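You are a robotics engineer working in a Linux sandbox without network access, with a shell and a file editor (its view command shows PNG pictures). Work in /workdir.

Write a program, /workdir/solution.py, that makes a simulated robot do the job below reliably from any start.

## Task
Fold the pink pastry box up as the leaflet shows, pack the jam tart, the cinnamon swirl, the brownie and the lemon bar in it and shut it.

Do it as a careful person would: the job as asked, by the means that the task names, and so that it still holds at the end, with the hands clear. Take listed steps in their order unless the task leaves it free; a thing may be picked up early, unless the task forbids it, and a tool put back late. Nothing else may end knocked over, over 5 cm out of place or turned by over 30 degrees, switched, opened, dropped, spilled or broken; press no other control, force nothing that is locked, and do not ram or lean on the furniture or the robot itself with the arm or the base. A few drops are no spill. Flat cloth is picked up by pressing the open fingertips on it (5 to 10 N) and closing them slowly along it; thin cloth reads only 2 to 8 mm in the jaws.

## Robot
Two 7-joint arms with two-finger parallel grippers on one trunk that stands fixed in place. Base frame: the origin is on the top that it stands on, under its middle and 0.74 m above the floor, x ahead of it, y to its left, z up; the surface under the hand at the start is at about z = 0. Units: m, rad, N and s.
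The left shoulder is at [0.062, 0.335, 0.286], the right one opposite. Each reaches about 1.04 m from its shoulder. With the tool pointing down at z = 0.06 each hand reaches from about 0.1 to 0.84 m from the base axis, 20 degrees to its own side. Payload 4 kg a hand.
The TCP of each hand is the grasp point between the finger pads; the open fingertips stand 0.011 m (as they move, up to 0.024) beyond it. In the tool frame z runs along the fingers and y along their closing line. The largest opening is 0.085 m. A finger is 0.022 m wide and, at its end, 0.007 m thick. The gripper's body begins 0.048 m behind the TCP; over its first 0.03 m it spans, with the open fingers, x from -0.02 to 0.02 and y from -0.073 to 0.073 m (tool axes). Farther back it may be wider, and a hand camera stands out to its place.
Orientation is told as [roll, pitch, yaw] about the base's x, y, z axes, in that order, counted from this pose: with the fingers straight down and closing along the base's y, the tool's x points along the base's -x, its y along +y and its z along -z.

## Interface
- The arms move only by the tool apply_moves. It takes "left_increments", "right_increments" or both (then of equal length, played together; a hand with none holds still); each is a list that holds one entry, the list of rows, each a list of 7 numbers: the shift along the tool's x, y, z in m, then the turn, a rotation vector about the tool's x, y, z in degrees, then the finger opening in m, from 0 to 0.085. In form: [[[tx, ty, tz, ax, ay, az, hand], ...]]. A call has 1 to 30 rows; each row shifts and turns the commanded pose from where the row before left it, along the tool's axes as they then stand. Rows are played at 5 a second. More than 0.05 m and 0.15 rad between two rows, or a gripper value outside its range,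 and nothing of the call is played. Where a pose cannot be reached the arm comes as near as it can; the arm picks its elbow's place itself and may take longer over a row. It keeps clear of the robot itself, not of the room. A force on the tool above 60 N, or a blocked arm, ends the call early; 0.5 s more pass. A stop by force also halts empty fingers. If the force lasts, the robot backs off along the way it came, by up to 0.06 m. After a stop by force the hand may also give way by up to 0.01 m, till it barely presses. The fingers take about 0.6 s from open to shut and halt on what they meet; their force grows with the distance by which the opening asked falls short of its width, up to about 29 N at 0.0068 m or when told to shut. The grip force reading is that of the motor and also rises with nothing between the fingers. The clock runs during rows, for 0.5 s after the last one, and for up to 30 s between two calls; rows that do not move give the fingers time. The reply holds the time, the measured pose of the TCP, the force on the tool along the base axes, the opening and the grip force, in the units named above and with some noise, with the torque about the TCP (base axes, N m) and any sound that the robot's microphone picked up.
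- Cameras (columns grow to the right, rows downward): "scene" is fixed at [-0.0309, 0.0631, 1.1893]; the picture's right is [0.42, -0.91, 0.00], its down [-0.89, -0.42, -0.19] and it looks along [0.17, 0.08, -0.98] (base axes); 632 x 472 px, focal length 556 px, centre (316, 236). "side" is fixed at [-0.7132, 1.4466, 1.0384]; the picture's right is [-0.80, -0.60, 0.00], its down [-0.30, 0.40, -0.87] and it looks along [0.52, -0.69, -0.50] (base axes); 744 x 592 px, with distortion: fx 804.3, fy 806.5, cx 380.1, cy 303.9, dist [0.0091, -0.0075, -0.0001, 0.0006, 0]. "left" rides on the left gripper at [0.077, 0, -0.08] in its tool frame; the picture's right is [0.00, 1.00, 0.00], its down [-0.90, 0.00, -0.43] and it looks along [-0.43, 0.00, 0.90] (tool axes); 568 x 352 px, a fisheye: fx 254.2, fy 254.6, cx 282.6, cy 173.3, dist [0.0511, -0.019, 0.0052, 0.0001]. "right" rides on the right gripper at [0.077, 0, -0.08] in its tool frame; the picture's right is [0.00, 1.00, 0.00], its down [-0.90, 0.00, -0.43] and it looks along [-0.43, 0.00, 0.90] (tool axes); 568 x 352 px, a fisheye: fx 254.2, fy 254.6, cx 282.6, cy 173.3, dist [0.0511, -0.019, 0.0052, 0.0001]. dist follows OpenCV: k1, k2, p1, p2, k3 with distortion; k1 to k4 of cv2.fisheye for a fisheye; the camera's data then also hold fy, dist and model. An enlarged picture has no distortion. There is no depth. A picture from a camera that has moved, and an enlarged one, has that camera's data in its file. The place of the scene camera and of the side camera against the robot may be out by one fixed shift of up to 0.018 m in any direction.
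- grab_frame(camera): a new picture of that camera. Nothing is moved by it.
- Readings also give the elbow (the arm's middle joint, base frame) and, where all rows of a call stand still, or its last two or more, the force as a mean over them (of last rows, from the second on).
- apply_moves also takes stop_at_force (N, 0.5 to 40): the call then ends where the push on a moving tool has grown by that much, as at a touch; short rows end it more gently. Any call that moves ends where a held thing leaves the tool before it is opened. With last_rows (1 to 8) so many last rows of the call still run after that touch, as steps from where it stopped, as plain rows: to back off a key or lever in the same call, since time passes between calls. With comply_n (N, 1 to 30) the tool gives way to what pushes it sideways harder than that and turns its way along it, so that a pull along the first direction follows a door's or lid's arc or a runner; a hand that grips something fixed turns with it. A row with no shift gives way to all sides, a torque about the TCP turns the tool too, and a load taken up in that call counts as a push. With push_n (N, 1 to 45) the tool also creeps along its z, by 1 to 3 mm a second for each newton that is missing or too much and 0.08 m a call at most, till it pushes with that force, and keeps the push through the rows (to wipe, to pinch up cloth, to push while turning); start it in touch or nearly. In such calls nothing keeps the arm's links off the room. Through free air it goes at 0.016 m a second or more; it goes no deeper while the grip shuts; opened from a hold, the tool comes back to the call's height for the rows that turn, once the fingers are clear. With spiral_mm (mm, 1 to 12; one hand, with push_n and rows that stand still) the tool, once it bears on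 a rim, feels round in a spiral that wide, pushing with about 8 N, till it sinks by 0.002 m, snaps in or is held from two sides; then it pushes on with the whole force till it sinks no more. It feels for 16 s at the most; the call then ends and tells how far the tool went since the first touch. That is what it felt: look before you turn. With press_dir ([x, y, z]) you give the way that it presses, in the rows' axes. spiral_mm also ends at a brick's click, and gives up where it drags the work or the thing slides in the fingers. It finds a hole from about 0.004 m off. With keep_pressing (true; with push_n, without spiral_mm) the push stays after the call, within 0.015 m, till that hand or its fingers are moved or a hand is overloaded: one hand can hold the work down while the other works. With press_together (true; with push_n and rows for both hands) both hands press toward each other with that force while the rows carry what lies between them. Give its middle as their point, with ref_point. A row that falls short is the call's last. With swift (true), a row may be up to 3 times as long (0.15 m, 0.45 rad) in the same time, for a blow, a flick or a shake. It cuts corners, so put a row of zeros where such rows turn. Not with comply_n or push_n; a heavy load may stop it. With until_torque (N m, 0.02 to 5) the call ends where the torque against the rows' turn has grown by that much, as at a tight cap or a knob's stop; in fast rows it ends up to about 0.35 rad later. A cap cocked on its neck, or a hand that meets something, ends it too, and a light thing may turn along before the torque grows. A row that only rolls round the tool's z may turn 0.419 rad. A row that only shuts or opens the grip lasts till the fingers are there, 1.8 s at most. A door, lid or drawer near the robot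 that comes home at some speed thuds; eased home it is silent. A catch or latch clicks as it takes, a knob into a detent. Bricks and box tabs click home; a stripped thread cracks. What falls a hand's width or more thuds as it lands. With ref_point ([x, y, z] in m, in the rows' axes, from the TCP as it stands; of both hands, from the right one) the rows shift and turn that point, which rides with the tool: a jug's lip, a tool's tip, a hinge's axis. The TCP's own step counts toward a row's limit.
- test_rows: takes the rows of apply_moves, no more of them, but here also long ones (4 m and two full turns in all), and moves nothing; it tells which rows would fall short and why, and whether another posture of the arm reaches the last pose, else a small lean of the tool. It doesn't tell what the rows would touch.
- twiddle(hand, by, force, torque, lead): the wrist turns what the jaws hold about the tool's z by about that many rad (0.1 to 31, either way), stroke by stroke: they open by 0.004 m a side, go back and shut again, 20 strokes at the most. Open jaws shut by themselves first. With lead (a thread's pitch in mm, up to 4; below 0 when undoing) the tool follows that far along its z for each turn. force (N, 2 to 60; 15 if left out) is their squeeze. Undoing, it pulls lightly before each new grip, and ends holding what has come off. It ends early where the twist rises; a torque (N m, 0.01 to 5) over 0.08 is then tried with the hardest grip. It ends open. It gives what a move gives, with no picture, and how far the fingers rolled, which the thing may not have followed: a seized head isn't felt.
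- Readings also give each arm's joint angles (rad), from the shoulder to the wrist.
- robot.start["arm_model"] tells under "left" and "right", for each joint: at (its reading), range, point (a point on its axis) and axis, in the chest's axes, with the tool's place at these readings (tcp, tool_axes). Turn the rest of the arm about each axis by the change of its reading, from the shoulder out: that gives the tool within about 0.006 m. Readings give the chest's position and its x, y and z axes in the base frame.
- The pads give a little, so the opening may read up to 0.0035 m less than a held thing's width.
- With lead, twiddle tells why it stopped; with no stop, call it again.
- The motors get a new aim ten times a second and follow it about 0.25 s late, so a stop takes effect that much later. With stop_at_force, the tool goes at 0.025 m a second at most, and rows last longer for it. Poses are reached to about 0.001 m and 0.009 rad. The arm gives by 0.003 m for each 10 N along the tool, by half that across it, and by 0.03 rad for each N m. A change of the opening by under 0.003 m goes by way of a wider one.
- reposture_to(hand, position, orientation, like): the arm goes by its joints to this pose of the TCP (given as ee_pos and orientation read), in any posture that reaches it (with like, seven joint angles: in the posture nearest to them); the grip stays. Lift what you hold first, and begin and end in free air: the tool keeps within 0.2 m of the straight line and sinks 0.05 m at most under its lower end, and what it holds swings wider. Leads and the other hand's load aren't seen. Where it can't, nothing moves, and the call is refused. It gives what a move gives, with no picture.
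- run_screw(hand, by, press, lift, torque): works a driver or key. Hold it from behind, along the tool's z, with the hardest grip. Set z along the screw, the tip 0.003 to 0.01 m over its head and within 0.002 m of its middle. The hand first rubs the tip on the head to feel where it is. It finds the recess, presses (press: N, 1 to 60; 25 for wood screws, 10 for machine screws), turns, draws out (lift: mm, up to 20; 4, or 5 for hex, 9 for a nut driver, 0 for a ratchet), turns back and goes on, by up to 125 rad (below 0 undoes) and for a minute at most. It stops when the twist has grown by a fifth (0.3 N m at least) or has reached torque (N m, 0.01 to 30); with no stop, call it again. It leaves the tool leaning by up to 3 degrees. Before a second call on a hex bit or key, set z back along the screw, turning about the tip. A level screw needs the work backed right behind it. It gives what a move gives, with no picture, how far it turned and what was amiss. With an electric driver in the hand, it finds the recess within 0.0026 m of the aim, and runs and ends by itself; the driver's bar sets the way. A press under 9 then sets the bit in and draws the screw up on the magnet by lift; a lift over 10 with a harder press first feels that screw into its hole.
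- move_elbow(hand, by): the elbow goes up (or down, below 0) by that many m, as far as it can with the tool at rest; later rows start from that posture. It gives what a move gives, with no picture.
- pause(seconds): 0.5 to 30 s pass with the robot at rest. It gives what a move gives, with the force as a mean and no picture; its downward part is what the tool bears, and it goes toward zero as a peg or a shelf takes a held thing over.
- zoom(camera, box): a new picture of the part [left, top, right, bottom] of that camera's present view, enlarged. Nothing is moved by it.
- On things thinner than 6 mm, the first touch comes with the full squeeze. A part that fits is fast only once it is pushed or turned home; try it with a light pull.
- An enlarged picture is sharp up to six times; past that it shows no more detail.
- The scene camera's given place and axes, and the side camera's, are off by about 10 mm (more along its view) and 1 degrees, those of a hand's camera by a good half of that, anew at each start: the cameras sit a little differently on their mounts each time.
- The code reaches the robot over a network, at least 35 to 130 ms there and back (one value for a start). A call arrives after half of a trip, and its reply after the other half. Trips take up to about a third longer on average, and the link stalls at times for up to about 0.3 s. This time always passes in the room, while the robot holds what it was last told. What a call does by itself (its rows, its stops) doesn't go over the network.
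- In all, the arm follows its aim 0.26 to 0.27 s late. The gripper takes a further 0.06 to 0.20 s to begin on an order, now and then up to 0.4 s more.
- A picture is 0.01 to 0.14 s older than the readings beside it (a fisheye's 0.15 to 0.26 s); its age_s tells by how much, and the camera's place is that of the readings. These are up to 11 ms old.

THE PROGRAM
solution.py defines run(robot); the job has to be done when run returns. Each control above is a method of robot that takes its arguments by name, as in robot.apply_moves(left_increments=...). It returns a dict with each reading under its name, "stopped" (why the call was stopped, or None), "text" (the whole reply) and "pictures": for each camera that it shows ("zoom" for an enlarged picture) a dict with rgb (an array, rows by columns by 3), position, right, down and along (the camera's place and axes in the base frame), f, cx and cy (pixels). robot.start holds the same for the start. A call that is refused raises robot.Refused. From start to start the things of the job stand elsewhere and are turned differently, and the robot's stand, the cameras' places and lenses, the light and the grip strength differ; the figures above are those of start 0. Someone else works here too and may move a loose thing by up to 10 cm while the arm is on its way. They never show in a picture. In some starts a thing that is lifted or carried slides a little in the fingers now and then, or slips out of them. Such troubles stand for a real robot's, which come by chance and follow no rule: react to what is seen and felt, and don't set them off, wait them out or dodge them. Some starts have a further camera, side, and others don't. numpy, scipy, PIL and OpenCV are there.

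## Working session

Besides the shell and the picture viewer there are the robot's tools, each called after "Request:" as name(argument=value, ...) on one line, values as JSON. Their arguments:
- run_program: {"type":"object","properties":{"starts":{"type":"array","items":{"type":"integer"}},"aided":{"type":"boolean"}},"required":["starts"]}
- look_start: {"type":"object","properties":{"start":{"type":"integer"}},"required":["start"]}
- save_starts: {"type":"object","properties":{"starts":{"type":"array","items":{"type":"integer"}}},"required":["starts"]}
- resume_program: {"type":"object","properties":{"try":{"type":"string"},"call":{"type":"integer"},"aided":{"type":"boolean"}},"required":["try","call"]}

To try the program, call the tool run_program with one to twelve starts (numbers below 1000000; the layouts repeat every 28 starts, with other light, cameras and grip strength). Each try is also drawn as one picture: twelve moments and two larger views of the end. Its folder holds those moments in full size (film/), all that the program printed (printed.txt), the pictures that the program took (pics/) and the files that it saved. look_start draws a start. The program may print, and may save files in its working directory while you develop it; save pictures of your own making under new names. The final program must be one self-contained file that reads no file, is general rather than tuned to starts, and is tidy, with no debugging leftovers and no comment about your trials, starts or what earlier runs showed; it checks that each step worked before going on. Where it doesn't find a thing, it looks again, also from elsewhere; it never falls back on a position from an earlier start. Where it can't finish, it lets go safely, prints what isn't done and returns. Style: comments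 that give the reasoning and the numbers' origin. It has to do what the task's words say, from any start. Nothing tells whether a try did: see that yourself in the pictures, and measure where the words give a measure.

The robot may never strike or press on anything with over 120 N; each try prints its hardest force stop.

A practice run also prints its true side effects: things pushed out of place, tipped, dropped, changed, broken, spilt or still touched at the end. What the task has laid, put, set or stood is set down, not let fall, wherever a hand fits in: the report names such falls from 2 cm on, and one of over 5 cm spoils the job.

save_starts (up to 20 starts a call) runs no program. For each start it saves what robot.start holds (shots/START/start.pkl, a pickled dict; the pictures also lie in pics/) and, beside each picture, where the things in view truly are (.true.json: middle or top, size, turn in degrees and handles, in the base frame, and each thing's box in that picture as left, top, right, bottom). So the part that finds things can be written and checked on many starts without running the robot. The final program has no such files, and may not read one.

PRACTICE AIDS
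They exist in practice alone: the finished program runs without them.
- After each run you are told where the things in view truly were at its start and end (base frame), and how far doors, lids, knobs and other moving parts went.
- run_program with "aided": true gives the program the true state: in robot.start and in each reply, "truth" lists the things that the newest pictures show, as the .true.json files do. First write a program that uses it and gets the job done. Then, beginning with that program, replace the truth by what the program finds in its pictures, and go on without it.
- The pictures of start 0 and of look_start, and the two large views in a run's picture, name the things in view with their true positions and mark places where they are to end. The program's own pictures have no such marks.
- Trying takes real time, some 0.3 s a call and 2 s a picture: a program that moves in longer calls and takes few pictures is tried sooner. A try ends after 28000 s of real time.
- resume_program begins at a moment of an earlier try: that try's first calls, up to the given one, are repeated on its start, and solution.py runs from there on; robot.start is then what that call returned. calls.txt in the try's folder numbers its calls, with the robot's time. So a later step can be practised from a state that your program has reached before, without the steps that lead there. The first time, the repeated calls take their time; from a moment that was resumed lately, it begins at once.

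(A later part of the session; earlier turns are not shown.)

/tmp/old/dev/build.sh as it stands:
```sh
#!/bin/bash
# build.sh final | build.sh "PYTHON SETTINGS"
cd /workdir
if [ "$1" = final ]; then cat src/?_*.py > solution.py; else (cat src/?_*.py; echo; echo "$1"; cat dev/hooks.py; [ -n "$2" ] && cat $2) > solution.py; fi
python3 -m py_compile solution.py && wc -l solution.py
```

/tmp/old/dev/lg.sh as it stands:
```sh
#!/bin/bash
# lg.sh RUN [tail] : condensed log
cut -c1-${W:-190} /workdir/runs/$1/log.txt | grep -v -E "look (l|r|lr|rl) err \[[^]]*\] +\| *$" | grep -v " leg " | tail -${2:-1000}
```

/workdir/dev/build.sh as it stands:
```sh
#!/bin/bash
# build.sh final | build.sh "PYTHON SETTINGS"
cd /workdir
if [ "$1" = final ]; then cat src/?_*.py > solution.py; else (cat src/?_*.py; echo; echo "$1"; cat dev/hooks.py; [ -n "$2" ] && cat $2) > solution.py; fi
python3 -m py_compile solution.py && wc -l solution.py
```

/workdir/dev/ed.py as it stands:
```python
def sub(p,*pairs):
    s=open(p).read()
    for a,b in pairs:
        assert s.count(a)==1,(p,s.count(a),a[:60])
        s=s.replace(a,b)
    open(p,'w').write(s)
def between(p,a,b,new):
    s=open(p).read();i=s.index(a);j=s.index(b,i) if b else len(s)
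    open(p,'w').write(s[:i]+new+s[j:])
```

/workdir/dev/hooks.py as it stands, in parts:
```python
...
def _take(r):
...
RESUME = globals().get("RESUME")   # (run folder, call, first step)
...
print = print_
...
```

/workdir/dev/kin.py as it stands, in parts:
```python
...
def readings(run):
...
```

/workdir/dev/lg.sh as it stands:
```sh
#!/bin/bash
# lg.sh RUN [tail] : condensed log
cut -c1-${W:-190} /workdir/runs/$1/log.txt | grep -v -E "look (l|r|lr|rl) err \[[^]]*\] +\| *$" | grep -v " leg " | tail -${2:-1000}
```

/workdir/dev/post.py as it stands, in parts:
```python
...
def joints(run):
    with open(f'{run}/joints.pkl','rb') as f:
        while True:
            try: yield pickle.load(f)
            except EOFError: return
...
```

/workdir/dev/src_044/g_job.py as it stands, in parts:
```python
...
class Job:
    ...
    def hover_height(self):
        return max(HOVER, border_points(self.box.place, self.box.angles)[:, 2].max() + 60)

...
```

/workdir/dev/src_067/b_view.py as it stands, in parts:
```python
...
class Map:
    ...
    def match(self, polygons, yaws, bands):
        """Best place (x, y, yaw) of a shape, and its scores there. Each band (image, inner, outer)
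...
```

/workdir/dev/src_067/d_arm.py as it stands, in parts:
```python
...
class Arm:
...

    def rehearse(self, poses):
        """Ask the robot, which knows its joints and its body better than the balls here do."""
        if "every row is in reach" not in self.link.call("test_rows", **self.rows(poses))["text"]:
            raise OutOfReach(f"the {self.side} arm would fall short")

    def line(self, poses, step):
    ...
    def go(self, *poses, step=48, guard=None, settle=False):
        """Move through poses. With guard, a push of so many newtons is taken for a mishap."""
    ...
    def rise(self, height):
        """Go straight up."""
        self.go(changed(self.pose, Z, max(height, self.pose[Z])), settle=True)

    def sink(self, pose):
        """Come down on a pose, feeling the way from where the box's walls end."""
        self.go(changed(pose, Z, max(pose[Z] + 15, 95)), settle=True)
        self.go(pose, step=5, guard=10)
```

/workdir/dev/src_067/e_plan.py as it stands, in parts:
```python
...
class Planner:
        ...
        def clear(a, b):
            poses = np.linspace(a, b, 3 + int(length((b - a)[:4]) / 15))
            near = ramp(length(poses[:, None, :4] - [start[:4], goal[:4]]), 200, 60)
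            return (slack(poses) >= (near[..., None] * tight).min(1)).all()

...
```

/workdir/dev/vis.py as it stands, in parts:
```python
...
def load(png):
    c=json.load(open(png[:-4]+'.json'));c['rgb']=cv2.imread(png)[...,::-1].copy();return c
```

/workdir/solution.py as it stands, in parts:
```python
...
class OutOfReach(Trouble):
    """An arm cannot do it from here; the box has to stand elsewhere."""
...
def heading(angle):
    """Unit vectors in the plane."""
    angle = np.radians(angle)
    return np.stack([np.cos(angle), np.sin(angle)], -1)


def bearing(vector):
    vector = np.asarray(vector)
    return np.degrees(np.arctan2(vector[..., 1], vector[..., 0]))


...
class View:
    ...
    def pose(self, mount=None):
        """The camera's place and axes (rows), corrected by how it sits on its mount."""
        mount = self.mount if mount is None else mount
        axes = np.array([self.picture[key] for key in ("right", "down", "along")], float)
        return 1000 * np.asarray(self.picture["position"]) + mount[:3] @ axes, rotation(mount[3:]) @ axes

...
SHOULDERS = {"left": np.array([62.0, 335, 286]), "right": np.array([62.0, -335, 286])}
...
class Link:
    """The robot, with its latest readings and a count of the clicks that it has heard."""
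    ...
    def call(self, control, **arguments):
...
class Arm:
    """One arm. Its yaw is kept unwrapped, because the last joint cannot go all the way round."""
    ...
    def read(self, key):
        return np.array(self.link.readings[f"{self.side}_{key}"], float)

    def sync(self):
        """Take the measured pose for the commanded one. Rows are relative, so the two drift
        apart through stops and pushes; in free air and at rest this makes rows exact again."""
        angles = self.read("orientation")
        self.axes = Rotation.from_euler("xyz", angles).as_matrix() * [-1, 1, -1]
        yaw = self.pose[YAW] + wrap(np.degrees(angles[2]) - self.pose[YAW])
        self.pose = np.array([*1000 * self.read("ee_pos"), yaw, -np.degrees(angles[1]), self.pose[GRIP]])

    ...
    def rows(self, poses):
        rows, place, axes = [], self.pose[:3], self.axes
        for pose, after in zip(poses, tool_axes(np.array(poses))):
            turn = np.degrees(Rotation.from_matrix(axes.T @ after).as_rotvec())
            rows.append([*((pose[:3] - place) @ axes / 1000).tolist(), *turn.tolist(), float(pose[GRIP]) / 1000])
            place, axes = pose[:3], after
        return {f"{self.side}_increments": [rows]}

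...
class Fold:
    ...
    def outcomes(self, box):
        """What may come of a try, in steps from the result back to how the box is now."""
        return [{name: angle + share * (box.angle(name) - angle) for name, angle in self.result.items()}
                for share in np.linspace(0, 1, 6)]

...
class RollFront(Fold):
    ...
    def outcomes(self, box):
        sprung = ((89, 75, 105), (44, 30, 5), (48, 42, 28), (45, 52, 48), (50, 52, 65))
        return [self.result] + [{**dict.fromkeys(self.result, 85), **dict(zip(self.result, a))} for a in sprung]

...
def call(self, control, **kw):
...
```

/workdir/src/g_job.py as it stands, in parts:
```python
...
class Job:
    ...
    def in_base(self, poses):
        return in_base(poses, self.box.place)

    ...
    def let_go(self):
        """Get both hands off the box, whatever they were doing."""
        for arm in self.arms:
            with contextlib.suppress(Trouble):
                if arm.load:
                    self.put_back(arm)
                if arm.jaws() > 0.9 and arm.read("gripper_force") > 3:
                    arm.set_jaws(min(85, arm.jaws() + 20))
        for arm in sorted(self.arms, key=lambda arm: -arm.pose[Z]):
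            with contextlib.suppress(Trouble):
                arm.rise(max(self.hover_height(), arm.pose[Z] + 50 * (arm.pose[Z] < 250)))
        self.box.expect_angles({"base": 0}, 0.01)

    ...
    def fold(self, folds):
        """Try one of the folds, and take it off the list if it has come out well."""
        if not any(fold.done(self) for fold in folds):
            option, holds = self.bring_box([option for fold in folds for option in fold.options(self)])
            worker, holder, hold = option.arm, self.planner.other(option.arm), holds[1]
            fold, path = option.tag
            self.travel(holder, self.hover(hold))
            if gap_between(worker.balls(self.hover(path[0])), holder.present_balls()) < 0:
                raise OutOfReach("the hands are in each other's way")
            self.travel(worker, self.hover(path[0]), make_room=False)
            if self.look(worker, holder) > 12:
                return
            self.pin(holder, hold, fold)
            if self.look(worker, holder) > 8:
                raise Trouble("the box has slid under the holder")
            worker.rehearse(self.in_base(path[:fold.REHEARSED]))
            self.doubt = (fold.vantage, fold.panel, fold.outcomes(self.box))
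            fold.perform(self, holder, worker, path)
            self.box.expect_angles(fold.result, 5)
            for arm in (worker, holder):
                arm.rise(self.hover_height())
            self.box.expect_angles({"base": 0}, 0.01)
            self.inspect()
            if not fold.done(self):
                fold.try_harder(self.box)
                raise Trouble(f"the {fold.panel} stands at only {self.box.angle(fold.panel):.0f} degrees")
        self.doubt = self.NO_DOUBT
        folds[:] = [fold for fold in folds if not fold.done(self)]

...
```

```bash
cd /workdir && grep -E "^#(11[5-9]|12[0-9]|13[0-9]) " runs/069_start312/verbose.txt | grep " r " | sed 's/F \[.*|/|/' ; python3 - <<'E'
import pickle,numpy as np
f=open('runs/069_start312/joints.pkl','rb')
while True:
    try: n,r=pickle.load(f)
    except EOFError: break
    if n in (117,118,128,129,131,132,136): print(n, np.round(r['right_elbow'],3), np.round(r['right_ee_pos'],3), np.degrees(r['right_orientation']).round())
E
grep -h "out of reach" runs/06[0-9]*/log.txt runs/05[0-9]*/log.txt | cut -c1-200 | head -30; grep -l "out of reach" runs/*/log.txt; sed -n 150,260p dev/hooks.py
```

```text
#115 275 park r [ -66.6 -533.   434.6] | [ 306 -456  459] q [-25  -5   2  83   0 101 108]
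#117 283 travel r [-115.6 -101.5  127.6] | [178 -41 151] q [-44 -46 -84 128 -50  57  -3]
#118 287 fold r [-115.5 -101.4  128.2] | [178 -41 152] q [ -88  -12 -158  129   10   34  -70]
#127 296 sink r [-114.2 -102.6   71.9] | [179 -42  95] q [ -85  -22 -154  133    3   21  -63]
#128 299 sink r [-114.7 -102.1    8.7] | [179 -41  32] q [ -91  -33 -160  136   -3    7  -60]
#129 306 move r [-49.7 -40.2   9.6] | [242  30  33] q [-108  -42 -150  113  133  -44  -33]
#130 315 fold r [-49.6 -40.3   9.6] | [242  30  33] q [-108  -42 -150  113  132  -44  -33]
#131 320 move r [-110.1  -93.9   13. ] | [182 -32  36] q [ -66  -43 -124  134  113  -27 -175]
#132 321 rise r [-110.2  -93.9   13.1] | [182 -32  37] q [ -66  -43 -124  134  113  -27 -175]
#136 329 travel r [-110.2  -93.9   13. ] | [182 -32  36] q [ -66  -43 -124  134  113  -27 -175]
#138 331 rise r [-110.1  -93.9   13. ] | [182 -32  36] q [ -66  -43 -124  134  113  -27 -175]
117 [-0.166 -0.121  0.575] [ 0.178 -0.041  0.151] [  -0.   12. -170.]
118 [ 0.038 -0.241  0.695] [ 0.178 -0.041  0.152] [  -0.   12. -170.]
128 [ 0.048 -0.098  0.636] [ 0.179 -0.041  0.032] [   0.   12. -170.]
129 [ 0.136 -0.056  0.598] [0.242 0.03  0.033] [  0.  12. -25.]
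131 [-0.07  -0.072  0.588] [ 0.182 -0.032  0.036] [  -0.   12. -170.]
132 [-0.07  -0.072  0.588] [ 0.182 -0.032  0.037] [  -0.   12. -170.]
136 [-0.07  -0.072  0.588] [ 0.182 -0.032  0.036] [  -0.   12. -170.]
[58 #22]    TXT left hand out of reach, approached as far as the arm can: row 4 (row 4: the arm would meet the other arm; short by 0.011 m and 0.052 rad)
[60 #24]    TXT left hand out of reach, approached as far as the arm can: row 1 (row 1: the arm would meet the other arm; short by 0.022 m and 0.0 rad)
[330 #144]    TXT left hand out of reach, approached as far as the arm can: row 16 (row 16: the arm would meet the robot's body; short by 0.003 m and 0.052 rad)
[320 #131]    TXT right hand out of reach, approached as far as the arm can: row 21 (row 21: the arm would meet the robot's body; short by 0.008 m and 0.0 rad)
[321 #132]    TXT right hand out of reach, approached as far as the arm can: row 1 (row 1: the arm would meet the robot's body; short by 0.038 m and 0.0 rad)
[329 #136]    TXT right hand out of reach, approached as far as the arm can: row 1 (row 1: the arm would meet the robot's body; short by 0.041 m and 0.122 rad)
[331 #138]    TXT right hand out of reach, approached as far as the arm can: row 1 (row 1: the arm would meet the robot's body; short by 0.038 m and 0.0 rad)
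[333 #140]    TXT right hand out of reach, approached as far as the arm can: row 1 (row 1: the arm would meet the robot's body; short by 0.041 m and 0.122 rad)
[335 #142]    TXT right hand out of reach, approached as far as the arm can: row 1 (row 1: the arm would meet the robot's body; short by 0.038 m and 0.0 rad)
[337 #144]    TXT right hand out of reach, approached as far as the arm can: row 1 (row 1: the arm would meet the robot's body; short by 0.038 m and 0.0 rad)
[1081 #466]    TXT left hand out of reach, approached as far as the arm can: row 18 (row 18: the arm would meet the other arm; short by 0.005 m and 0.052 rad)
[1113 #475]    TXT left hand out of reach, approached as far as the arm can: row 8 (row 8: the arm would meet the other arm; short by 0.011 m and 0.017 rad)
[1176 #498]    TXT left hand out of reach, approached as far as the arm can: row 16 (row 16: the arm would meet the other arm; short by 0.006 m and 0.0 rad)
[1178 #500]    TXT left hand out of reach, approached as far as the arm can: row 1 (row 1: the arm would meet the other arm; short by 0.025 m and 0.0 rad)
[1218 #517]    TXT left hand out of reach, approached as far as the arm can: row 8 (row 8: the arm would meet the other arm; short by 0.011 m and 0.017 rad)
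[1220 #519]    TXT left hand out of reach, approached as far as the arm can: row 1 (row 1: the arm would meet the other arm; short by 0.018 m and 0.0 rad)
[1222 #521]    TXT left hand out of reach, approached as far as the arm can: row 1 (row 1: the arm would meet the other arm; short by 0.025 m and 0.0 rad)
[348 #138]    TXT left hand out of reach, approached as far as the arm can: row 14 (row 14: the arm would meet the robot's body; short by 0.027 m and 0.087 rad)
[918 #397]    TXT right hand out of reach, approached as far as the arm can: row 6 (row 6: the arm would meet the robot's body; short by 0.003 m and 0.0 rad)
[921 #399]    TXT right hand out of reach, approached as far as the arm can: row 1 (row 1: the arm would meet the other arm; short by 0.021 m and 0.0 rad)
runs/008_start4/log.txt
runs/017_start4/log.txt
runs/020_start4/log.txt
runs/022_start4/log.txt
runs/027_start4/log.txt
runs/030_start4/log.txt
runs/031_start4/log.txt
runs/044_start4/log.txt
runs/045_start8/log.txt
runs/047_start36/log.txt
runs/047_start47/log.txt
runs/048_start36/log.txt
runs/049_start31/log.txt
runs/049_start33/log.txt
runs/049_start38/log.txt
runs/049_start39/log.txt
runs/049_start57/log.txt
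runs/049_start58/log.txt
runs/049_start64/log.txt
runs/049_start84/log.txt
runs/053_start38/log.txt
runs/054_start55/log.txt
runs/057_start119/log.txt
runs/063_start206/log.txt
runs/068_start307/log.txt
runs/069_start312/log.txt
    return f"choose {tag} {o.arm.side[0]} {o.poses[1][3:5]} hold {None if h is None else h[1][[0, 1, 3, 4]]} {route[0]} -> {route[-1] if len(route) > 1 else 'stay'}"


_wrap_log(Planner, "choose", _opt)
_wrap_log(Planner, "leg", lambda s, a, r: f" leg {r[0].side[0]} {r[1][[0, 1, 3]]} {len(r[2])}/{len(a[0])}")
_wrap_log(Job, "survey", lambda s, a, r: f"survey {s.box.place} slate {s.room.slate} {[p.place for p in s.pastries]}")
_survey = Job.survey


RESUME = globals().get("RESUME")   # (run folder, call, first step)


def survey(self):
    _S["job"] = self
    if RESUME:
        d = _pk.load(open(f"/workdir/runs/{RESUME[0]}/room.pkl", "rb"))
        self.room.obstacles, self.room.slate = d["obstacles"], d["slate"]
        self.room.set_clutter(d["obstacles"]["clutter"][0] < 0)
        _pk.dump(d, open("room.pkl", "wb"))
        for p, q in zip(self.pastries, d["pastries"]):
            p.place, p.seen = q, q is not None
        with open(f"/workdir/runs/{RESUME[0]}/records.pkl", "rb") as f, contextlib.suppress(EOFError):
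            while True:
                r = _pk.load(f)
                if r["n"] > RESUME[1]:
                    break
                self.box.state[:], self.box.cover, rec = r["state"], r["cover"], r
        t = rec["truth"]
        if t:
            for n, x in zip(NAMES, t[1]):
                TRUTH.setdefault("pink pastry box " + _TN.get(n, n), {"now": x})
            t = true_state() or t
            self.box.expect_place(t[0], 1)
            self.box.expect_angles({n: x for n, x in zip(NAMES[1:], t[1][1:]) if abs(x) > 2}, 2)
            if t[1][INDEX["inner wall"]] > 85:
                self.box.expect_angles(RollFront().result, 0.7)
        _S["skip"] = True
        _S["n"] = RESUME[1]
        return
    _survey(self)
    _pk.dump(dict(obstacles={k: (v[0].astype("f4"), v[1]) for k, v in self.room.obstacles.items()}, slate=self.room.slate, box=self.box.place,
                  pastries=[p.place for p in self.pastries], truth=dict(TRUTH), poses=[a.pose for a in self.arms]), open("room.pkl", "wb"))
    if STOP_AFTER == "survey":
        raise GiveUp


Job.survey = survey
_locate = Pastry.locate


def locate(self, *a, **k):
    r = _locate(self, *a, **k)
    t = TRUTH.get(self.name)
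    if t:
        tp = np.array([t["centre"][0] * 1000, t["centre"][1] * 1000, t["yaw"]])
        e = None if self.place is None else np.append((self.place - tp)[:2], 0 if self.round else wrap(2 * (self.place - tp)[2]) / 2)
        log("  locate", self.name, r, "err", e, "true", tp, t["centre"][2], t["tilt"])
    else:
        log("  locate", self.name, r, self.place)
    return r


Pastry.locate = locate
_attempt = Job.attempt


def attempt(self, what, *a):
    if _S.get("skip") and RESUME[2] not in what:
        return
    _S["skip"] = False
    log("==", what, f"real {_tm.time() - _T0:.0f}")
    _attempt(self, what, *a)
    if STOP_AFTER and STOP_AFTER in what:
        raise GiveUp


Job.attempt = attempt
print = print_


def run(robot):
    _take(robot.start)
    try:
        job = Job(robot)
        job.run()
    except Exception:
        log(_tb.format_exc())
        return
    log("END", f"real {_tm.time() - _T0:.0f}")
    t = true_state()
    if t:
        log(angs(t[1]), {p.name: (local(np.array(TRUTH[p.name]["centre"]) * 1000, t[0]).round().tolist(), TRUTH[p.name]["tilt"]) for p in job.pastries})
```

View /workdir/runs/069_start312/film.png

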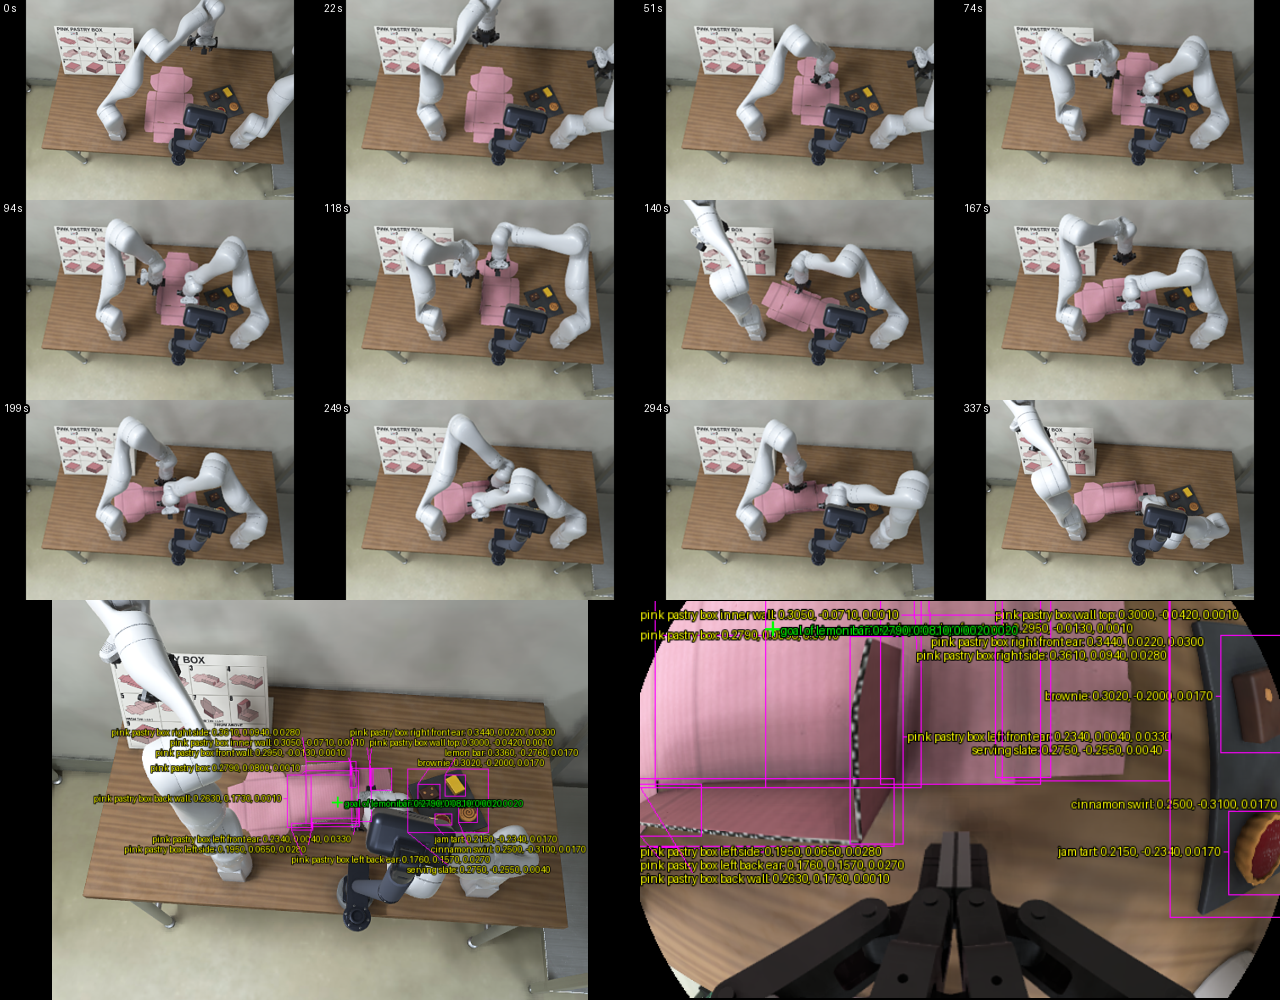

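```bash
cd /workdir && cat src/?_*.py > solution.py && cat >> solution.py <<'E'


def run(robot):
    link = Link(robot)
    link.readings = dict(robot.start)
    if "right" not in link.readings.get("pictures", {}):
        link.readings["pictures"] = {s: robot.grab_frame(camera=s)["pictures"][s] for s in SHOULDERS}
    arm = Arm(link, "right")
    def show(tag):
        print(tag, arm.pose.round(), (1000 * arm.read("elbow")).round(), np.degrees(arm.read("joint angles")).round())
        for d in ((0, 0, 100), (0, 0, 20), (20, 0, 20), (0, -20, 20), (20, -20, 20), (0, 20, 20)):
            t = link.call("test_rows", **arm.rows([arm.pose + (*d, 0, 0, 0)]))["text"]
            print("   ", d, t[:230].replace("\n", " | "))
    show("start")
    r = link.call("move_elbow", hand="right", by=0.4)
    print(r["text"][:200])
    arm.sync()
    show("elbow up")
E
```

```text
(no output)
```

Request:
resume_program(try="069_start312", call=133)

```text
start 312: the program ran to its end; ended at 325 s after 15 calls; force stops 0; side effects: none; picture: runs/070_start312/film.png
truly, at the start (base frame, m): pink pastry box middle [0.197, 0.054, 0.001], turned -91.0 degrees; jam tart middle [0.215, -0.234, 0.017], turned -68.0 degrees; pink pastry box inside top [0.198, 0.054, 0.002], turned -91.0 degrees; cinnamon swirl middle [0.25, -0.31, 0.017], turned -28.0 degrees; brownie middle [0.302, -0.2, 0.017], turned -60.0 degrees; lemon bar middle [0.336, -0.276, 0.017], turned -148.0 degrees; pink pastry box right lid wing middle [0.384, -0.047, 0.001], turned to 0.0 degrees (shut 90.0, open 0.0); pink pastry box lid flap middle [0.468, 0.05, 0.001], turned to 0.0 degrees (shut 90.0, open 0.0); pink pastry box lid middle [0.382, 0.051, 0.001], turned to 0.0 degrees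 (shut 90.0, open 0.0); pink pastry box right back ear middle [0.289, -0.055, 0.001], turned to 0.0 degrees (shut 90.0, open 0.0); pink pastry box back wall middle [0.291, 0.053, 0.001], turned to -0.0 degrees (shut 90.0, open 0.0); pink pastry box left lid wing middle [0.386, 0.149, 0.001], turned to 0.0 degrees (shut 90.0, open 0.0); serving slate middle [0.275, -0.255, 0.004], turned -68.0 degrees; pink pastry box right side middle [0.196, -0.054, 0.001], turned to -0.0 degrees (shut 90.0, open 0.0); pink pastry box left back ear middle [0.292, 0.16, 0.001], turned to 0.0 degrees (shut 90.0, open 0.0); pink pastry box left side middle [0.198, 0.162, 0.001], turned to -0.0 degrees (shut 90.0, open 0.0)
truly, at the end (base frame, m): pink pastry box middle [0.279, 0.08, 0.001], turned 10.0 degrees; jam tart middle [0.215, -0.234, 0.017], turned -68.0 degrees; pink pastry box inside top [0.279, 0.081, 0.002], turned 10.0 degrees; cinnamon swirl middle [0.25, -0.31, 0.017], turned -28.0 degrees; brownie middle [0.302, -0.2, 0.017], turned -60.0 degrees; lemon bar middle [0.336, -0.276, 0.017], turned -148.0 degrees; pink pastry box left front ear middle [0.234, 0.004, 0.033], turned to 84.7 degrees (shut 90.0, open 0.0); pink pastry box left side middle [0.195, 0.065, 0.028], turned to 79.5 degrees (shut 90.0, open 0.0); pink pastry box front wall middle [0.295, -0.013, 0.001], turned to 0.0 degrees (shut 90.0, open 0.0); pink pastry box wall top middle [0.3, -0.042, 0.001], turned to -0.0 degrees (shut 90.0, open 0.0); pink pastry box right back ear middle [0.345, 0.186, 0.028], turned to -0.2 degrees (shut 90.0, open 0.0); pink pastry box right side middle [0.361, 0.094, 0.028], turned to 86.0 degrees (shut 90.0, open 0.0); pink pastry box inner wall middle [0.305,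 -0.071, 0.001], turned to -0.0 degrees (shut 90.0, open 0.0); pink pastry box back wall middle [0.263, 0.173, 0.001], turned to 0.1 degrees (shut 90.0, open 0.0); pink pastry box right front ear middle [0.344, 0.022, 0.03], turned to 83.3 degrees (shut 90.0, open 0.0); pink pastry box left back ear middle [0.176, 0.157, 0.027], turned to -5.9 degrees (shut 90.0, open 0.0)
truly, parts that move: pink pastry box right lid wing turns from 90 (shut) to 0 (open) degrees: 0 at the start, 0 to 0.1 on the way, 0.1 at the end; pink pastry box lid flap turns from 90 (shut) to 0 (open) degrees: 0 at the start, 0 to 0 on the way, 0 at the end; pink pastry box lid turns from 90 (shut) to 0 (open) degrees: 0 at the start, -0.1 to 0.1 on the way, -0.1 at the end; pink pastry box right back ear turns from 90 (shut) to 0 (open) degrees: 0 at the start, -14.4 to 0.4 on the way, -0.2 at the end; pink pastry box back wall turns from 90 (shut) to 0 (open) degrees: -0 at the start, -0.2 to 0.3 on the way, 0.1 at the end; pink pastry box left lid wing turns from 90 (shut) to 0 (open) degrees: 0 at the start, 0 to 0.1 on the way, 0.1 at the end; pink pastry box right side turns from 90 (shut) to 0 (open) degrees: -0 at the start, -0 to 144.9 on the way, 86 at the end; pink pastry box left back ear turns from 90 (shut) to 0 (open) degrees: 0 at the start, -18.1 to 0.3 on the way, -5.9 at the end
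start [182. -32.  36. 190. -12.   0.] [-71. -69. 590.] [ -66.  -43. -124.  134.  113.  -27. -175.]
    (0, 0, 100) right hand would fall short: row 1 (row 1: the arm would meet the robot's body; short by 0.1 m and 0.0 rad; another posture of the arm reaches the last pose)
    (0, 0, 20) right hand would fall short: row 1 (row 1: the arm would meet the robot's body; short by 0.02 m and 0.0 rad; another posture of the arm reaches the last pose)
    (20, 0, 20) right hand would fall short: row 1 (row 1: the arm would meet the robot's body; short by 0.024 m and 0.0 rad; another posture of the arm reaches the last pose)
    (0, -20, 20) every row is in reach
    (20, -20, 20) every row is in reach
    (0, 20, 20) right hand would fall short: row 1 (row 1: the arm would meet the robot's body; short by 0.028 m and 0.0 rad; another posture of the arm reaches the last pose)
clock: 324.1
left_ee_pos: [0.3173, 0.1366, 0.1428]
left_orientation: [-0.005, 0.004, -2.967]
left_force: [-0.8, 0.1, -0.1]
left_ft_torque: [0.01, -0.02, -0.05]
left_gripper_width: 0.0001
left_gripper_
elbow up [182. -32.  36. 190. -12.   0.] [-71. -69. 590.] [ -66.  -43. -124.  134.  113.  -27. -175.]
    (0, 0, 100) right hand would fall short: row 1 (row 1: the arm would meet the robot's body; short by 0.1 m and 0.0 rad; another posture of the arm reaches the last pose)
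    (0, 0, 20) right hand would fall short: row 1 (row 1: the arm would meet the robot's body; short by 0.02 m and 0.0 rad; another posture of the arm reaches the last pose)
    (20, 0, 20) right hand would fall short: row 1 (row 1: the arm would meet the robot's body; short by 0.024 m and 0.0 rad; another posture of the arm reaches the last pose)
    (0, -20, 20) every row is in reach
    (20, -20, 20) every row is in reach
    (0, 20, 20) right hand would fall short: row 1 (row 1: the arm would meet the robot's body; short by 0.028 m and 0.0 rad; another posture of the arm reaches the last pose)
```

```bash
cd /workdir && python3 - <<'E'
import re,glob,numpy as np
tot=0;bad=[]
for f in sorted(glob.glob('runs/0[56][0-9]_start*/verbose.txt')):
    if int(f[5:8])<53: continue
    prev=None
    short=[int(m) for m in re.findall(r'#(\d+)\]\s+(?:TXT.*out of reach|TEST)',open(f.replace('verbose','log')).read())]
    for l in open(f):
        m=re.match(r'#(\d+) \d+ (\S+) (\w) .*q \[(.*)\]',l)
        if not m: continue
        n=int(m[1]);q=[int(x) for x in m[4].split()]
        if m[2]=='sink' and prev!=('sink',m[3]):
            tot+=1
            bad.append((abs(q[2]),f[5:-12],n,m[3],q,any(0<=s-n<12 for s in short)))
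        prev=(m[2],m[3])
print(tot)
for lo,hi in((0,20),(20,45),(45,70),(70,100),(100,130),(130,200)):
    s=[b for b in bad if lo<=b[0]<hi]; print(lo,hi,len(s),sum(b[5] for b in s))
for b in bad:
    if b[5]: print(b)
E
grep -n "def hand_route" -A42 src/e_plan.py; grep -n "^HIGH\|^HOVER" src/*.py
```

```text
2419
0 20 1596 6
20 45 779 6
45 70 3 0
70 100 0 0
100 130 0 0
130 200 41 2
(11, '053_start38', 457, 'r', [21, 30, -11, 113, 9, 38, -85], True)
(19, '053_start38', 489, 'r', [57, 43, -19, 88, 16, 52, 51], True)
(31, '053_start38', 510, 'l', [18, 26, -31, 126, 24, 34, -20], True)
(21, '053_start39', 373, 'l', [30, 32, 21, 112, -26, 50, -27], True)
(6, '055_start53', 319, 'r', [17, 37, 6, 98, -19, 51, -52], True)
(28, '055_start54', 342, 'r', [48, 42, 28, 93, -37, 56, -63], True)
(19, '057_start119', 363, 'l', [34, 40, 19, 94, -27, 57, -44], True)
(19, '057_start119', 388, 'r', [57, 34, -19, 105, 15, 43, 3], True)
(27, '057_start119', 419, 'r', [46, 49, 27, 77, -35, 65, -58], True)
(26, '068_start307', 134, 'r', [7, 32, -26, 114, 2, 35, -97], True)
(153, '068_start307', 140, 'l', [-85, -31, -153, 116, -3, 37, -93], True)
(22, '069_start308', 111, 'l', [1, 29, -22, 119, 0, 39, -64], True)
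(0, '069_start312', 121, 'l', [37, 22, 0, 127, 0, 31, -47], True)
(154, '069_start312', 127, 'r', [-85, -22, -154, 133, 3, 21, -63], True)
74:    def hand_route(self, arm, goal):
75-        """Poses that lead to goal clear of the room and the other arm, or None. The way is sought
76-        on a grid of place, height and roll, never lower than its ends, and then pulled straight.
77-        Near its ends it may be as tight as they are."""
78-        start, goal, still = arm.pose, arm.wound([goal])[0], self.other(arm).present_balls()
79-
80-        def slack(poses):
81-            apart = gap_between(arm.balls(poses), still) - 25
82-            return np.concatenate([arm.slack(poses, self.room) - [10, 0, 10], apart[..., None]], -1)
83-
84-        tight = np.minimum(slack(np.array([start, goal])) - 4, 0)
85-
86-        def clear(a, b):
87-            poses = np.linspace(a, b, 3 + int(length((b - a)[:4]) / 15))
88-            near = ramp(length(poses[:, None, :4] - [start[:4], goal[:4]]), 200, 60)
89-            return (slack(poses) >= (near[..., None] * tight).min(1)).all()
90-
91-        ways = itertools.chain(self.ways_past_lid(start, goal) if arm.load else [], [[start, goal]])
92-        route = next((way for way in ways if all(map(clear, way, way[1:]))), None)
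93-        if route is None:
94-            low = min(start[Z], goal[Z], HIGH)
95-            axes = (np.arange(120, 541, 35), np.arange(-680, 681, 40), (low, (low + HIGH) / 2, HIGH),
96-                    np.arange(30, 331, 25), [0], [goal[GRIP]])
97-            nodes = np.stack(np.meshgrid(*axes, indexing="ij"), -1)[..., 0, 0, :].astype(float)
98-            nodes[..., YAW] += bearing(nodes[..., :3] - arm.shoulder)
99-            free = np.array([(slack(part) > 8).all(-1) for part in nodes])
100-            nodes = nodes[free]
101-            ends = [next((i for i in length(nodes[:, :4] - end[:4]).argsort()[:60] if clear(end, nodes[i])), None)
102-                    for end in (start, goal)]
103-            if None in ends:
104-                return None
105-            cost, before = cheapest_ways(free, (1, 1, 2, 1), ends[0])
106-            if np.isinf(cost[ends[1]]):
107-                return None
108-            rest, route = [*nodes[way_to(ends[1], before)], goal], [start]
109-            while rest:
110-                skip = next((k for k in range(len(rest) - 1, 0, -1) if clear(route[-1], rest[k])), 0)
111-                route.append(rest[skip])
112-                rest = rest[skip + 1:]
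113-        # No stretch may turn by half a turn, or the hand would take it the other way.
114-        return np.vstack([np.linspace(a, b, 2 + int(abs(b - a)[YAW] / 150))[1:] for a, b in zip(route, route[1:])])
115-
116-    def viewpoint(self, spot, target, height, used):
src/e_plan.py:5:HOVER = 150.0   # TCP height from which a hand clears the box's walls and its camera sees the box
src/e_plan.py:6:HIGH = 380.0    # TCP height from which a hand clears the leaflet
```

```bash
cd /workdir && python3 - <<'E'
exec(open('dev/ed.py').read())
sub('src/d_arm.py',
('''    def rehearse(self, poses):
        """Ask the robot, which knows its joints and its body better than the balls here do."""
        if "every row is in reach" not in self.link.call("test_rows", **self.rows(poses))["text"]:
            raise OutOfReach(f"the {self.side} arm would fall short")
''','''    def reaches(self, poses):
        """Ask the robot, which knows its joints and its body better than the balls here do."""
        return "every row is in reach" in self.link.call("test_rows", **self.rows(poses))["text"]
'''),
('''    def sink(self, pose):
''','''    def work_free(self, height):
        """Go up after a mishap. An elbow that has drifted under the robot's head, or under the other
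        arm, bars the straight way; the hand then takes the steepest way that is open, in short steps."""
        with contextlib.suppress(OutOfReach):
            return self.rise(height)
        home = bearing(self.shoulder - self.pose[:3])
        steps = [(*(aside * heading(home + turn)), 30, 0, 0, 0)
                 for aside in (15, 30, 60) for turn in (0, 45, -45, 90, -90, 135, -135, 180)]
        while self.pose[Z] < height:
            goal = next((goal for goal in self.pose + steps if self.reaches([goal])), None)
            if goal is None:
                raise OutOfReach(f"the {self.side} arm is hemmed in")
            self.go(goal, step=8, guard=10, settle=True)

    def sink(self, pose):
'''))
sub('src/g_job.py',
('''                arm.rise(max(self.hover_height(), arm.pose[Z] + 50 * (arm.pose[Z] < 250)))''',
 '''                arm.work_free(max(self.hover_height(), arm.pose[Z] + 50 * (arm.pose[Z] < 250)))'''),
('''            worker.rehearse(self.in_base(path[:fold.REHEARSED]))
''','''            if not worker.reaches(self.in_base(path[:fold.REHEARSED])):
                raise OutOfReach(f"the {worker.side} arm would fall short")
'''))
E
grep -n "rehearse" src/*.py dev/*.py; dev/build.sh 'TRIES=3;STOP_AFTER="front ears";RESUME=("069_start312",133,"front ears")' && cat >> solution.py <<'E'


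_fold = Job.fold
def fold_once(self, folds):
    Job.fold = _fold
    folds[:] = folds[1:]
    self.doubt = (folds[0].vantage, folds[0].panel, folds[0].outcomes(self.box))
    raise OutOfReach("as before")
Job.fold = lambda self, folds: (fold_once if Job.fold is not _fold else _fold)(self, folds)
E
```

```text
dev/mock.py:53:Arm.rehearse=lambda *a:None
dev/solution_056.py:857:    def rehearse(self, poses):
dev/solution_056.py:1979:            worker.rehearse(self.in_base(path[:fold.REHEARSED]))
dev/solution_062.py:860:    def rehearse(self, poses):
dev/solution_062.py:1999:            worker.rehearse(self.in_base(path[:fold.REHEARSED]))
dev/solution_065.py:865:    def rehearse(self, poses):
dev/solution_065.py:2012:            worker.rehearse(self.in_base(path[:fold.REHEARSED]))
dev/solution_067.py:865:    def rehearse(self, poses):
dev/solution_067.py:2029:            worker.rehearse(self.in_base(path[:fold.REHEARSED]))
2437 solution.py
```

Request:
resume_program(try="069_start312", call=133, aided=true)

```text
start 312: the program ran to its end; ended at 322 s after 0 calls; force stops 0; side effects: none; picture: runs/071_start312/film.png
truly, at the start (base frame, m): pink pastry box middle [0.197, 0.054, 0.001], turned -91.0 degrees; jam tart middle [0.215, -0.234, 0.017], turned -68.0 degrees; pink pastry box inside top [0.198, 0.054, 0.002], turned -91.0 degrees; cinnamon swirl middle [0.25, -0.31, 0.017], turned -28.0 degrees; brownie middle [0.302, -0.2, 0.017], turned -60.0 degrees; lemon bar middle [0.336, -0.276, 0.017], turned -148.0 degrees; pink pastry box right lid wing middle [0.384, -0.047, 0.001], turned to 0.0 degrees (shut 90.0, open 0.0); pink pastry box lid flap middle [0.468, 0.05, 0.001], turned to 0.0 degrees (shut 90.0, open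 0.0); pink pastry box lid middle [0.382, 0.051, 0.001], turned to 0.0 degrees (shut 90.0, open 0.0); pink pastry box right back ear middle [0.289, -0.055, 0.001], turned to 0.0 degrees (shut 90.0, open 0.0); pink pastry box back wall middle [0.291, 0.053, 0.001], turned to -0.0 degrees (shut 90.0, open 0.0); pink pastry box left lid wing middle [0.386, 0.149, 0.001], turned to 0.0 degrees (shut 90.0, open 0.0); serving slate middle [0.275, -0.255, 0.004], turned -68.0 degrees; pink pastry box right side middle [0.196, -0.054, 0.001], turned to -0.0 degrees (shut 90.0, open 0.0); pink pastry box left back ear middle [0.292, 0.16, 0.001], turned to 0.0 degrees (shut 90.0, open 0.0); pink pastry box left side middle [0.198, 0.162, 0.001], turned to -0.0 degrees (shut 90.0, open 0.0)
truly, at the end (base frame, m): pink pastry box middle [0.279, 0.08, 0.001], turned 10.0 degrees; jam tart middle [0.215, -0.234, 0.017], turned -68.0 degrees; pink pastry box inside top [0.279, 0.081, 0.002], turned 10.0 degrees; cinnamon swirl middle [0.25, -0.31, 0.017], turned -28.0 degrees; brownie middle [0.302, -0.2, 0.017], turned -60.0 degrees; lemon bar middle [0.336, -0.276, 0.017], turned -148.0 degrees; pink pastry box left front ear middle [0.234, 0.004, 0.033], turned to 84.7 degrees (shut 90.0, open 0.0); pink pastry box left side middle [0.195, 0.065, 0.028], turned to 79.5 degrees (shut 90.0, open 0.0); pink pastry box front wall middle [0.295, -0.013, 0.001], turned to 0.0 degrees (shut 90.0, open 0.0); pink pastry box wall top middle [0.3, -0.042, 0.001], turned to -0.0 degrees (shut 90.0, open 0.0); pink pastry box right back ear middle [0.345, 0.186, 0.028], turned to -0.2 degrees (shut 90.0, open 0.0); pink pastry box right side middle [0.361, 0.094, 0.028], turned to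 86.0 degrees (shut 90.0, open 0.0); pink pastry box inner wall middle [0.305, -0.071, 0.001], turned to -0.0 degrees (shut 90.0, open 0.0); pink pastry box back wall middle [0.263, 0.173, 0.001], turned to 0.1 degrees (shut 90.0, open 0.0); pink pastry box right front ear middle [0.344, 0.022, 0.03], turned to 83.3 degrees (shut 90.0, open 0.0); pink pastry box left back ear middle [0.176, 0.157, 0.027], turned to -5.9 degrees (shut 90.0, open 0.0)
truly, parts that move: pink pastry box right lid wing turns from 90 (shut) to 0 (open) degrees: 0 at the start, 0 to 0 on the way, 0 at the end; pink pastry box lid flap turns from 90 (shut) to 0 (open) degrees: 0 at the start, 0 to 0 on the way, 0 at the end; pink pastry box lid turns from 90 (shut) to 0 (open) degrees: 0 at the start, 0 to 0 on the way, 0 at the end; pink pastry box right back ear turns from 90 (shut) to 0 (open) degrees: 0 at the start, -0.2 to 0 on the way, -0.2 at the end; pink pastry box back wall turns from 90 (shut) to 0 (open) degrees: -0 at the start, -0 to 0.1 on the way, 0.1 at the end; pink pastry box left lid wing turns from 90 (shut) to 0 (open) degrees: 0 at the start, 0 to 0 on the way, 0 at the end; pink pastry box right side turns from 90 (shut) to 0 (open) degrees: -0 at the start, -0 to 86 on the way, 86 at the end; pink pastry box left back ear turns from 90 (shut) to 0 (open) degrees: 0 at the start, -5.9 to 0 on the way, -5.9 at the end
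```

```bash
cd /workdir && dev/lg.sh 071_start312 30; cut -c1-200 runs/071_start312/verbose.txt
```

```text
[322 #0] Traceback (most recent call last):
  File "solution.py", line 2429, in run
    job = Job(robot)
  File "solution.py", line 1781, in __init__
    self.arms = [Arm(self.link, side) for side in SHOULDERS]
                 ~~~^^^^^^^^^^^^^^^^^
  File "solution.py", line 792, in __init__
    grey = np.asarray(link.readings["pictures"][side]["rgb"]).mean(-1)
                      ~~~~~~~~~~~~~~~~~~~~~~~~~^^^^^^
KeyError: 'left'
```

```bash
cd /workdir && python3 - <<'E'
exec(open('dev/ed.py').read())
sub('dev/hooks.py',('''    _take(robot.start)
''','''    _take(robot.start)
    if RESUME:
        robot.start["pictures"] = {s: robot.grab_frame(camera=s)["pictures"][s] for s in SHOULDERS}
'''))
sub('dev/mock.py',('Arm.rehearse=lambda *a:None','Arm.reaches=lambda *a:True'))
E
cat > dev/x_stuck.py <<'E'


_fold, _first = Job.fold, [1]
def fold_once(self, folds):
    if not _first:
        return _fold(self, folds)
    _first.clear()
    folds[:] = folds[1:]
    self.doubt = (folds[0].vantage, folds[0].panel, folds[0].outcomes(self.box))
    raise OutOfReach("as before")
Job.fold = fold_once
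E
dev/build.sh 'TRIES=3;STOP_AFTER="front ears";RESUME=("069_start312",133,"front ears")' dev/x_stuck.py
```

```text
2450 solution.py
```

Request:
resume_program(try="069_start312", call=133, aided=true)

```text
start 312: the program ran to its end; ended at 343 s after 23 calls; force stops 0; side effects: none; picture: runs/072_start312/film.png
truly, at the start (base frame, m): pink pastry box middle [0.197, 0.054, 0.001], turned -91.0 degrees; jam tart middle [0.215, -0.234, 0.017], turned -68.0 degrees; pink pastry box inside top [0.198, 0.054, 0.002], turned -91.0 degrees; cinnamon swirl middle [0.25, -0.31, 0.017], turned -28.0 degrees; brownie middle [0.302, -0.2, 0.017], turned -60.0 degrees; lemon bar middle [0.336, -0.276, 0.017], turned -148.0 degrees; pink pastry box right lid wing middle [0.384, -0.047, 0.001], turned to 0.0 degrees (shut 90.0, open 0.0); pink pastry box lid flap middle [0.468, 0.05, 0.001], turned to 0.0 degrees (shut 90.0, open 0.0); pink pastry box lid middle [0.382, 0.051, 0.001], turned to 0.0 degrees (shut 90.0, open 0.0); pink pastry box right back ear middle [0.289, -0.055, 0.001], turned to 0.0 degrees (shut 90.0, open 0.0); pink pastry box back wall middle [0.291, 0.053, 0.001], turned to -0.0 degrees (shut 90.0, open 0.0); pink pastry box left lid wing middle [0.386, 0.149, 0.001], turned to 0.0 degrees (shut 90.0, open 0.0); serving slate middle [0.275, -0.255, 0.004], turned -68.0 degrees; pink pastry box right side middle [0.196, -0.054, 0.001], turned to -0.0 degrees (shut 90.0, open 0.0); pink pastry box left back ear middle [0.292, 0.16, 0.001], turned to 0.0 degrees (shut 90.0, open 0.0); pink pastry box left side middle [0.198, 0.162, 0.001], turned to -0.0 degrees (shut 90.0, open 0.0)
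truly, at the end (base frame, m): pink pastry box middle [0.279, 0.08, 0.001], turned 10.0 degrees; jam tart middle [0.215, -0.234, 0.017], turned -68.0 degrees; pink pastry box inside top [0.279, 0.081, 0.002], turned 10.0 degrees; cinnamon swirl middle [0.25, -0.31, 0.017], turned -28.0 degrees; brownie middle [0.302, -0.2, 0.017], turned -60.0 degrees; lemon bar middle [0.336, -0.276, 0.017], turned -148.0 degrees; pink pastry box left front ear middle [0.234, 0.004, 0.033], turned to 84.7 degrees (shut 90.0, open 0.0); pink pastry box left side middle [0.195, 0.065, 0.028], turned to 79.5 degrees (shut 90.0, open 0.0); pink pastry box front wall middle [0.295, -0.013, 0.001], turned to 0.0 degrees (shut 90.0, open 0.0); pink pastry box wall top middle [0.3, -0.042, 0.001], turned to -0.0 degrees (shut 90.0, open 0.0); pink pastry box inner wall middle [0.305, -0.071, 0.001], turned to -0.0 degrees (shut 90.0, open 0.0); pink pastry box right front ear middle [0.344, 0.022, 0.03], turned to 83.3 degrees (shut 90.0, open 0.0); pink pastry box left back ear middle [0.176, 0.157, 0.027], turned to -5.9 degrees (shut 90.0, open 0.0); pink pastry box right side middle [0.361, 0.094, 0.028], turned to 86.0 degrees (shut 90.0, open 0.0); pink pastry box back wall middle [0.263, 0.173, 0.001], turned to 0.1 degrees (shut 90.0, open 0.0); serving slate middle [0.275, -0.255, 0.004], turned -68.0 degrees
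truly, parts that move: pink pastry box right lid wing turns from 90 (shut) to 0 (open) degrees: 0 at the start, 0 to 0 on the way, 0 at the end; pink pastry box lid flap turns from 90 (shut) to 0 (open) degrees: 0 at the start, 0 to 0 on the way, 0 at the end; pink pastry box lid turns from 90 (shut) to 0 (open) degrees: 0 at the start, 0 to 0 on the way, 0 at the end; pink pastry box right back ear turns from 90 (shut) to 0 (open) degrees: 0 at the start, -0.2 to 0 on the way, -0.2 at the end; pink pastry box back wall turns from 90 (shut) to 0 (open) degrees: -0 at the start, -0 to 0.1 on the way, 0.1 at the end; pink pastry box left lid wing turns from 90 (shut) to 0 (open) degrees: 0 at the start, 0 to 0 on the way, 0 at the end; pink pastry box right side turns from 90 (shut) to 0 (open) degrees: -0 at the start, -0 to 86 on the way, 86 at the end; pink pastry box left back ear turns from 90 (shut) to 0 (open) degrees: 0 at the start, -5.9 to 0 on the way, -5.9 at the end
```

```bash
cd /workdir && dev/lg.sh 072_start312 30; cut -c1-200 runs/072_start312/verbose.txt
```

```text
[322 #133] == fold in the front ears real 3
[322 #133] PRINT While trying to fold in the front ears: as before.
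[325 #135]    TXT right hand out of reach, approached as far as the arm can: row 1 (row 1: the arm would meet the robot's body; short by 0.038 m and 0.0 rad)
[326 #137]    TXT right hand out of reach, approached as far as the arm can: row 1 (row 1: the arm would meet the robot's body; short by 0.005 m and 0.0 rad)
[332 #140]    TXT right hand out of reach, approached as far as the arm can: row 1 (row 1: the arm would meet the robot's body; short by 0.04 m and 0.122 rad)
[332 #140] PRINT While trying to fold in the front ears: the right arm fell short.
[334 #142]    TXT right hand out of reach, approached as far as the arm can: row 1 (row 1: the arm would meet the robot's body; short by 0.038 m and 0.0 rad)
[335 #144]    TXT right hand out of reach, approached as far as the arm can: row 1 (row 1: the arm would meet the robot's body; short by 0.007 m and 0.0 rad)
[337 #146]    TXT right hand out of reach, approached as far as the arm can: row 1 (row 1: the arm would meet the robot's body; short by 0.041 m and 0.122 rad)
[337 #146] PRINT While trying to fold in the front ears: the right arm fell short.
[339 #148]    TXT right hand out of reach, approached as far as the arm can: row 1 (row 1: the arm would meet the robot's body; short by 0.036 m and 0.0 rad)
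[340 #150]    TXT right hand out of reach, approached as far as the arm can: row 1 (row 1: the arm would meet the robot's body; short by 0.007 m and 0.0 rad)
[340 #150] PRINT Not done: fold in the front ears; raise the front wall; lock the inner wall; fold in the back ears; get hold of the lid; raise the back wall; fold the lid's wings; fold the 
[342 #152]    TXT right hand out of reach, approached as far as the arm can: row 1 (row 1: the arm would meet the robot's body; short by 0.037 m and 0.0 rad)
[343 #154]    TXT right hand out of reach, approached as far as the arm can: row 1 (row 1: the arm would meet the robot's body; short by 0.007 m and 0.0 rad)
[343 #154] END real 15
[343 #154] Rs=86 Ls=80 Rfe=83 Lfe=85 Lbe=-6 {'brownie': ([-26.0, -280.0, 17.0], 0), 'lemon bar': ([-6.0, -360.0, 17.0], 0), 'cinnamon swirl': ([-96.0, -379.0, 17.0], 0), 'jam tart': ([-118.0
#134 324 rise l [ 47.7  50.  169.7] F [-0.7  0.  -0.1] g 0.1/18 Rs=86 Ls=80 Rfe=83 Lfe=85 Lbe=-6  | [317 137 194] q [ 38  10   1 118   0  51 -47]
#135 325 rise r [-110.   -93.9   12.9] F [ 0.7 -0.   0.6] g 0.0/18   | [182 -32  36] q [ -66  -43 -124  134  113  -27 -175]
#137 326 work_free r [-110.1  -95.3   15.1] F [ 0.2 -0.   0. ] g 0.0/18   | [182 -34  39] q [ -66  -43 -124  134  113  -27 -175]
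#138 329 travel l [ 87.3 366.2 433.9] F [-0.5 -0.3  0.3] g 0.1/18   | [302 456 458] q [  8  -6  31  84   3 102 -51]
#139 331 park l [ 87.5 366.2 433.9] F [-0.3  0.4  0.2] g 0.1/18   | [302 456 458] q [-25  -5   3  83   0 102 -47]
#140 332 travel r [-110.   -95.2   15.1] F [-0.4  0.4  0.3] g 0.0/17   | [182 -34  39] q [ -66  -43 -124  134  113  -27 -175]
#141 333 rise l [ 87.5 366.3 433.9] F [ 0.3 -0.5  1. ] g 0.1/17   | [302 456 458] q [-25  -5   3  83   0 102 -47]
#142 334 rise r [-110.   -95.2   15.1] F [ 0.2 -0.8  0. ] g 0.0/18   | [182 -34  39] q [ -66  -43 -124  134  113  -27 -175]
#144 335 work_free r [-110.   -95.2   15.1] F [-1.  -0.5  0.3] g 0.0/18   | [182 -34  39] q [ -66  -43 -124  134  113  -27 -175]
#145 336 travel l [ 87.3 365.2 435.9] F [-0.1  0.5  0.6] g 0.1/18   | [302 455 460] q [-25  -5   3  83   0 102 -47]
#146 337 travel r [-110.   -95.2   15.1] F [ 0.8 -0.1 -0.9] g 0.0/18   | [182 -34  39] q [ -66  -43 -124  134  113  -27 -175]
#147 338 rise l [ 87.3 365.2 435.9] F [-0.7  0.3  0.5] g 0.1/18   | [302 455 460] q [-25  -5   3  83   0 102 -47]
#148 339 rise r [-110.   -95.2   15.1] F [ 0.7 -0.4  0.5] g 0.0/17   | [182 -34  39] q [ -66  -43 -124  134  113  -27 -175]
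#150 340 work_free r [-110.   -95.2   15.1] F [ 1.6 -0.2 -1.2] g 0.0/18   | [182 -34  39] q [ -66  -43 -124  134  113  -27 -175]
#151 342 rise l [ 87.3 365.2 435.9] F [-0.   0.4  0.8] g 0.1/18   | [302 455 460] q [-25  -5   3  83   0 102 -47]
#152 342 rise r [-110.   -95.2   15.1] F [ 0.2  0.1 -0.3] g 0.0/18   | [182 -34  39] q [ -66  -43 -124  134  113  -27 -175]
#154 343 work_free r [-110.   -95.2   15.1] F [-0.4  0.4 -0.7] g 0.0/18   | [182 -34  39] q [ -66  -43 -124  134  113  -27 -175]
```

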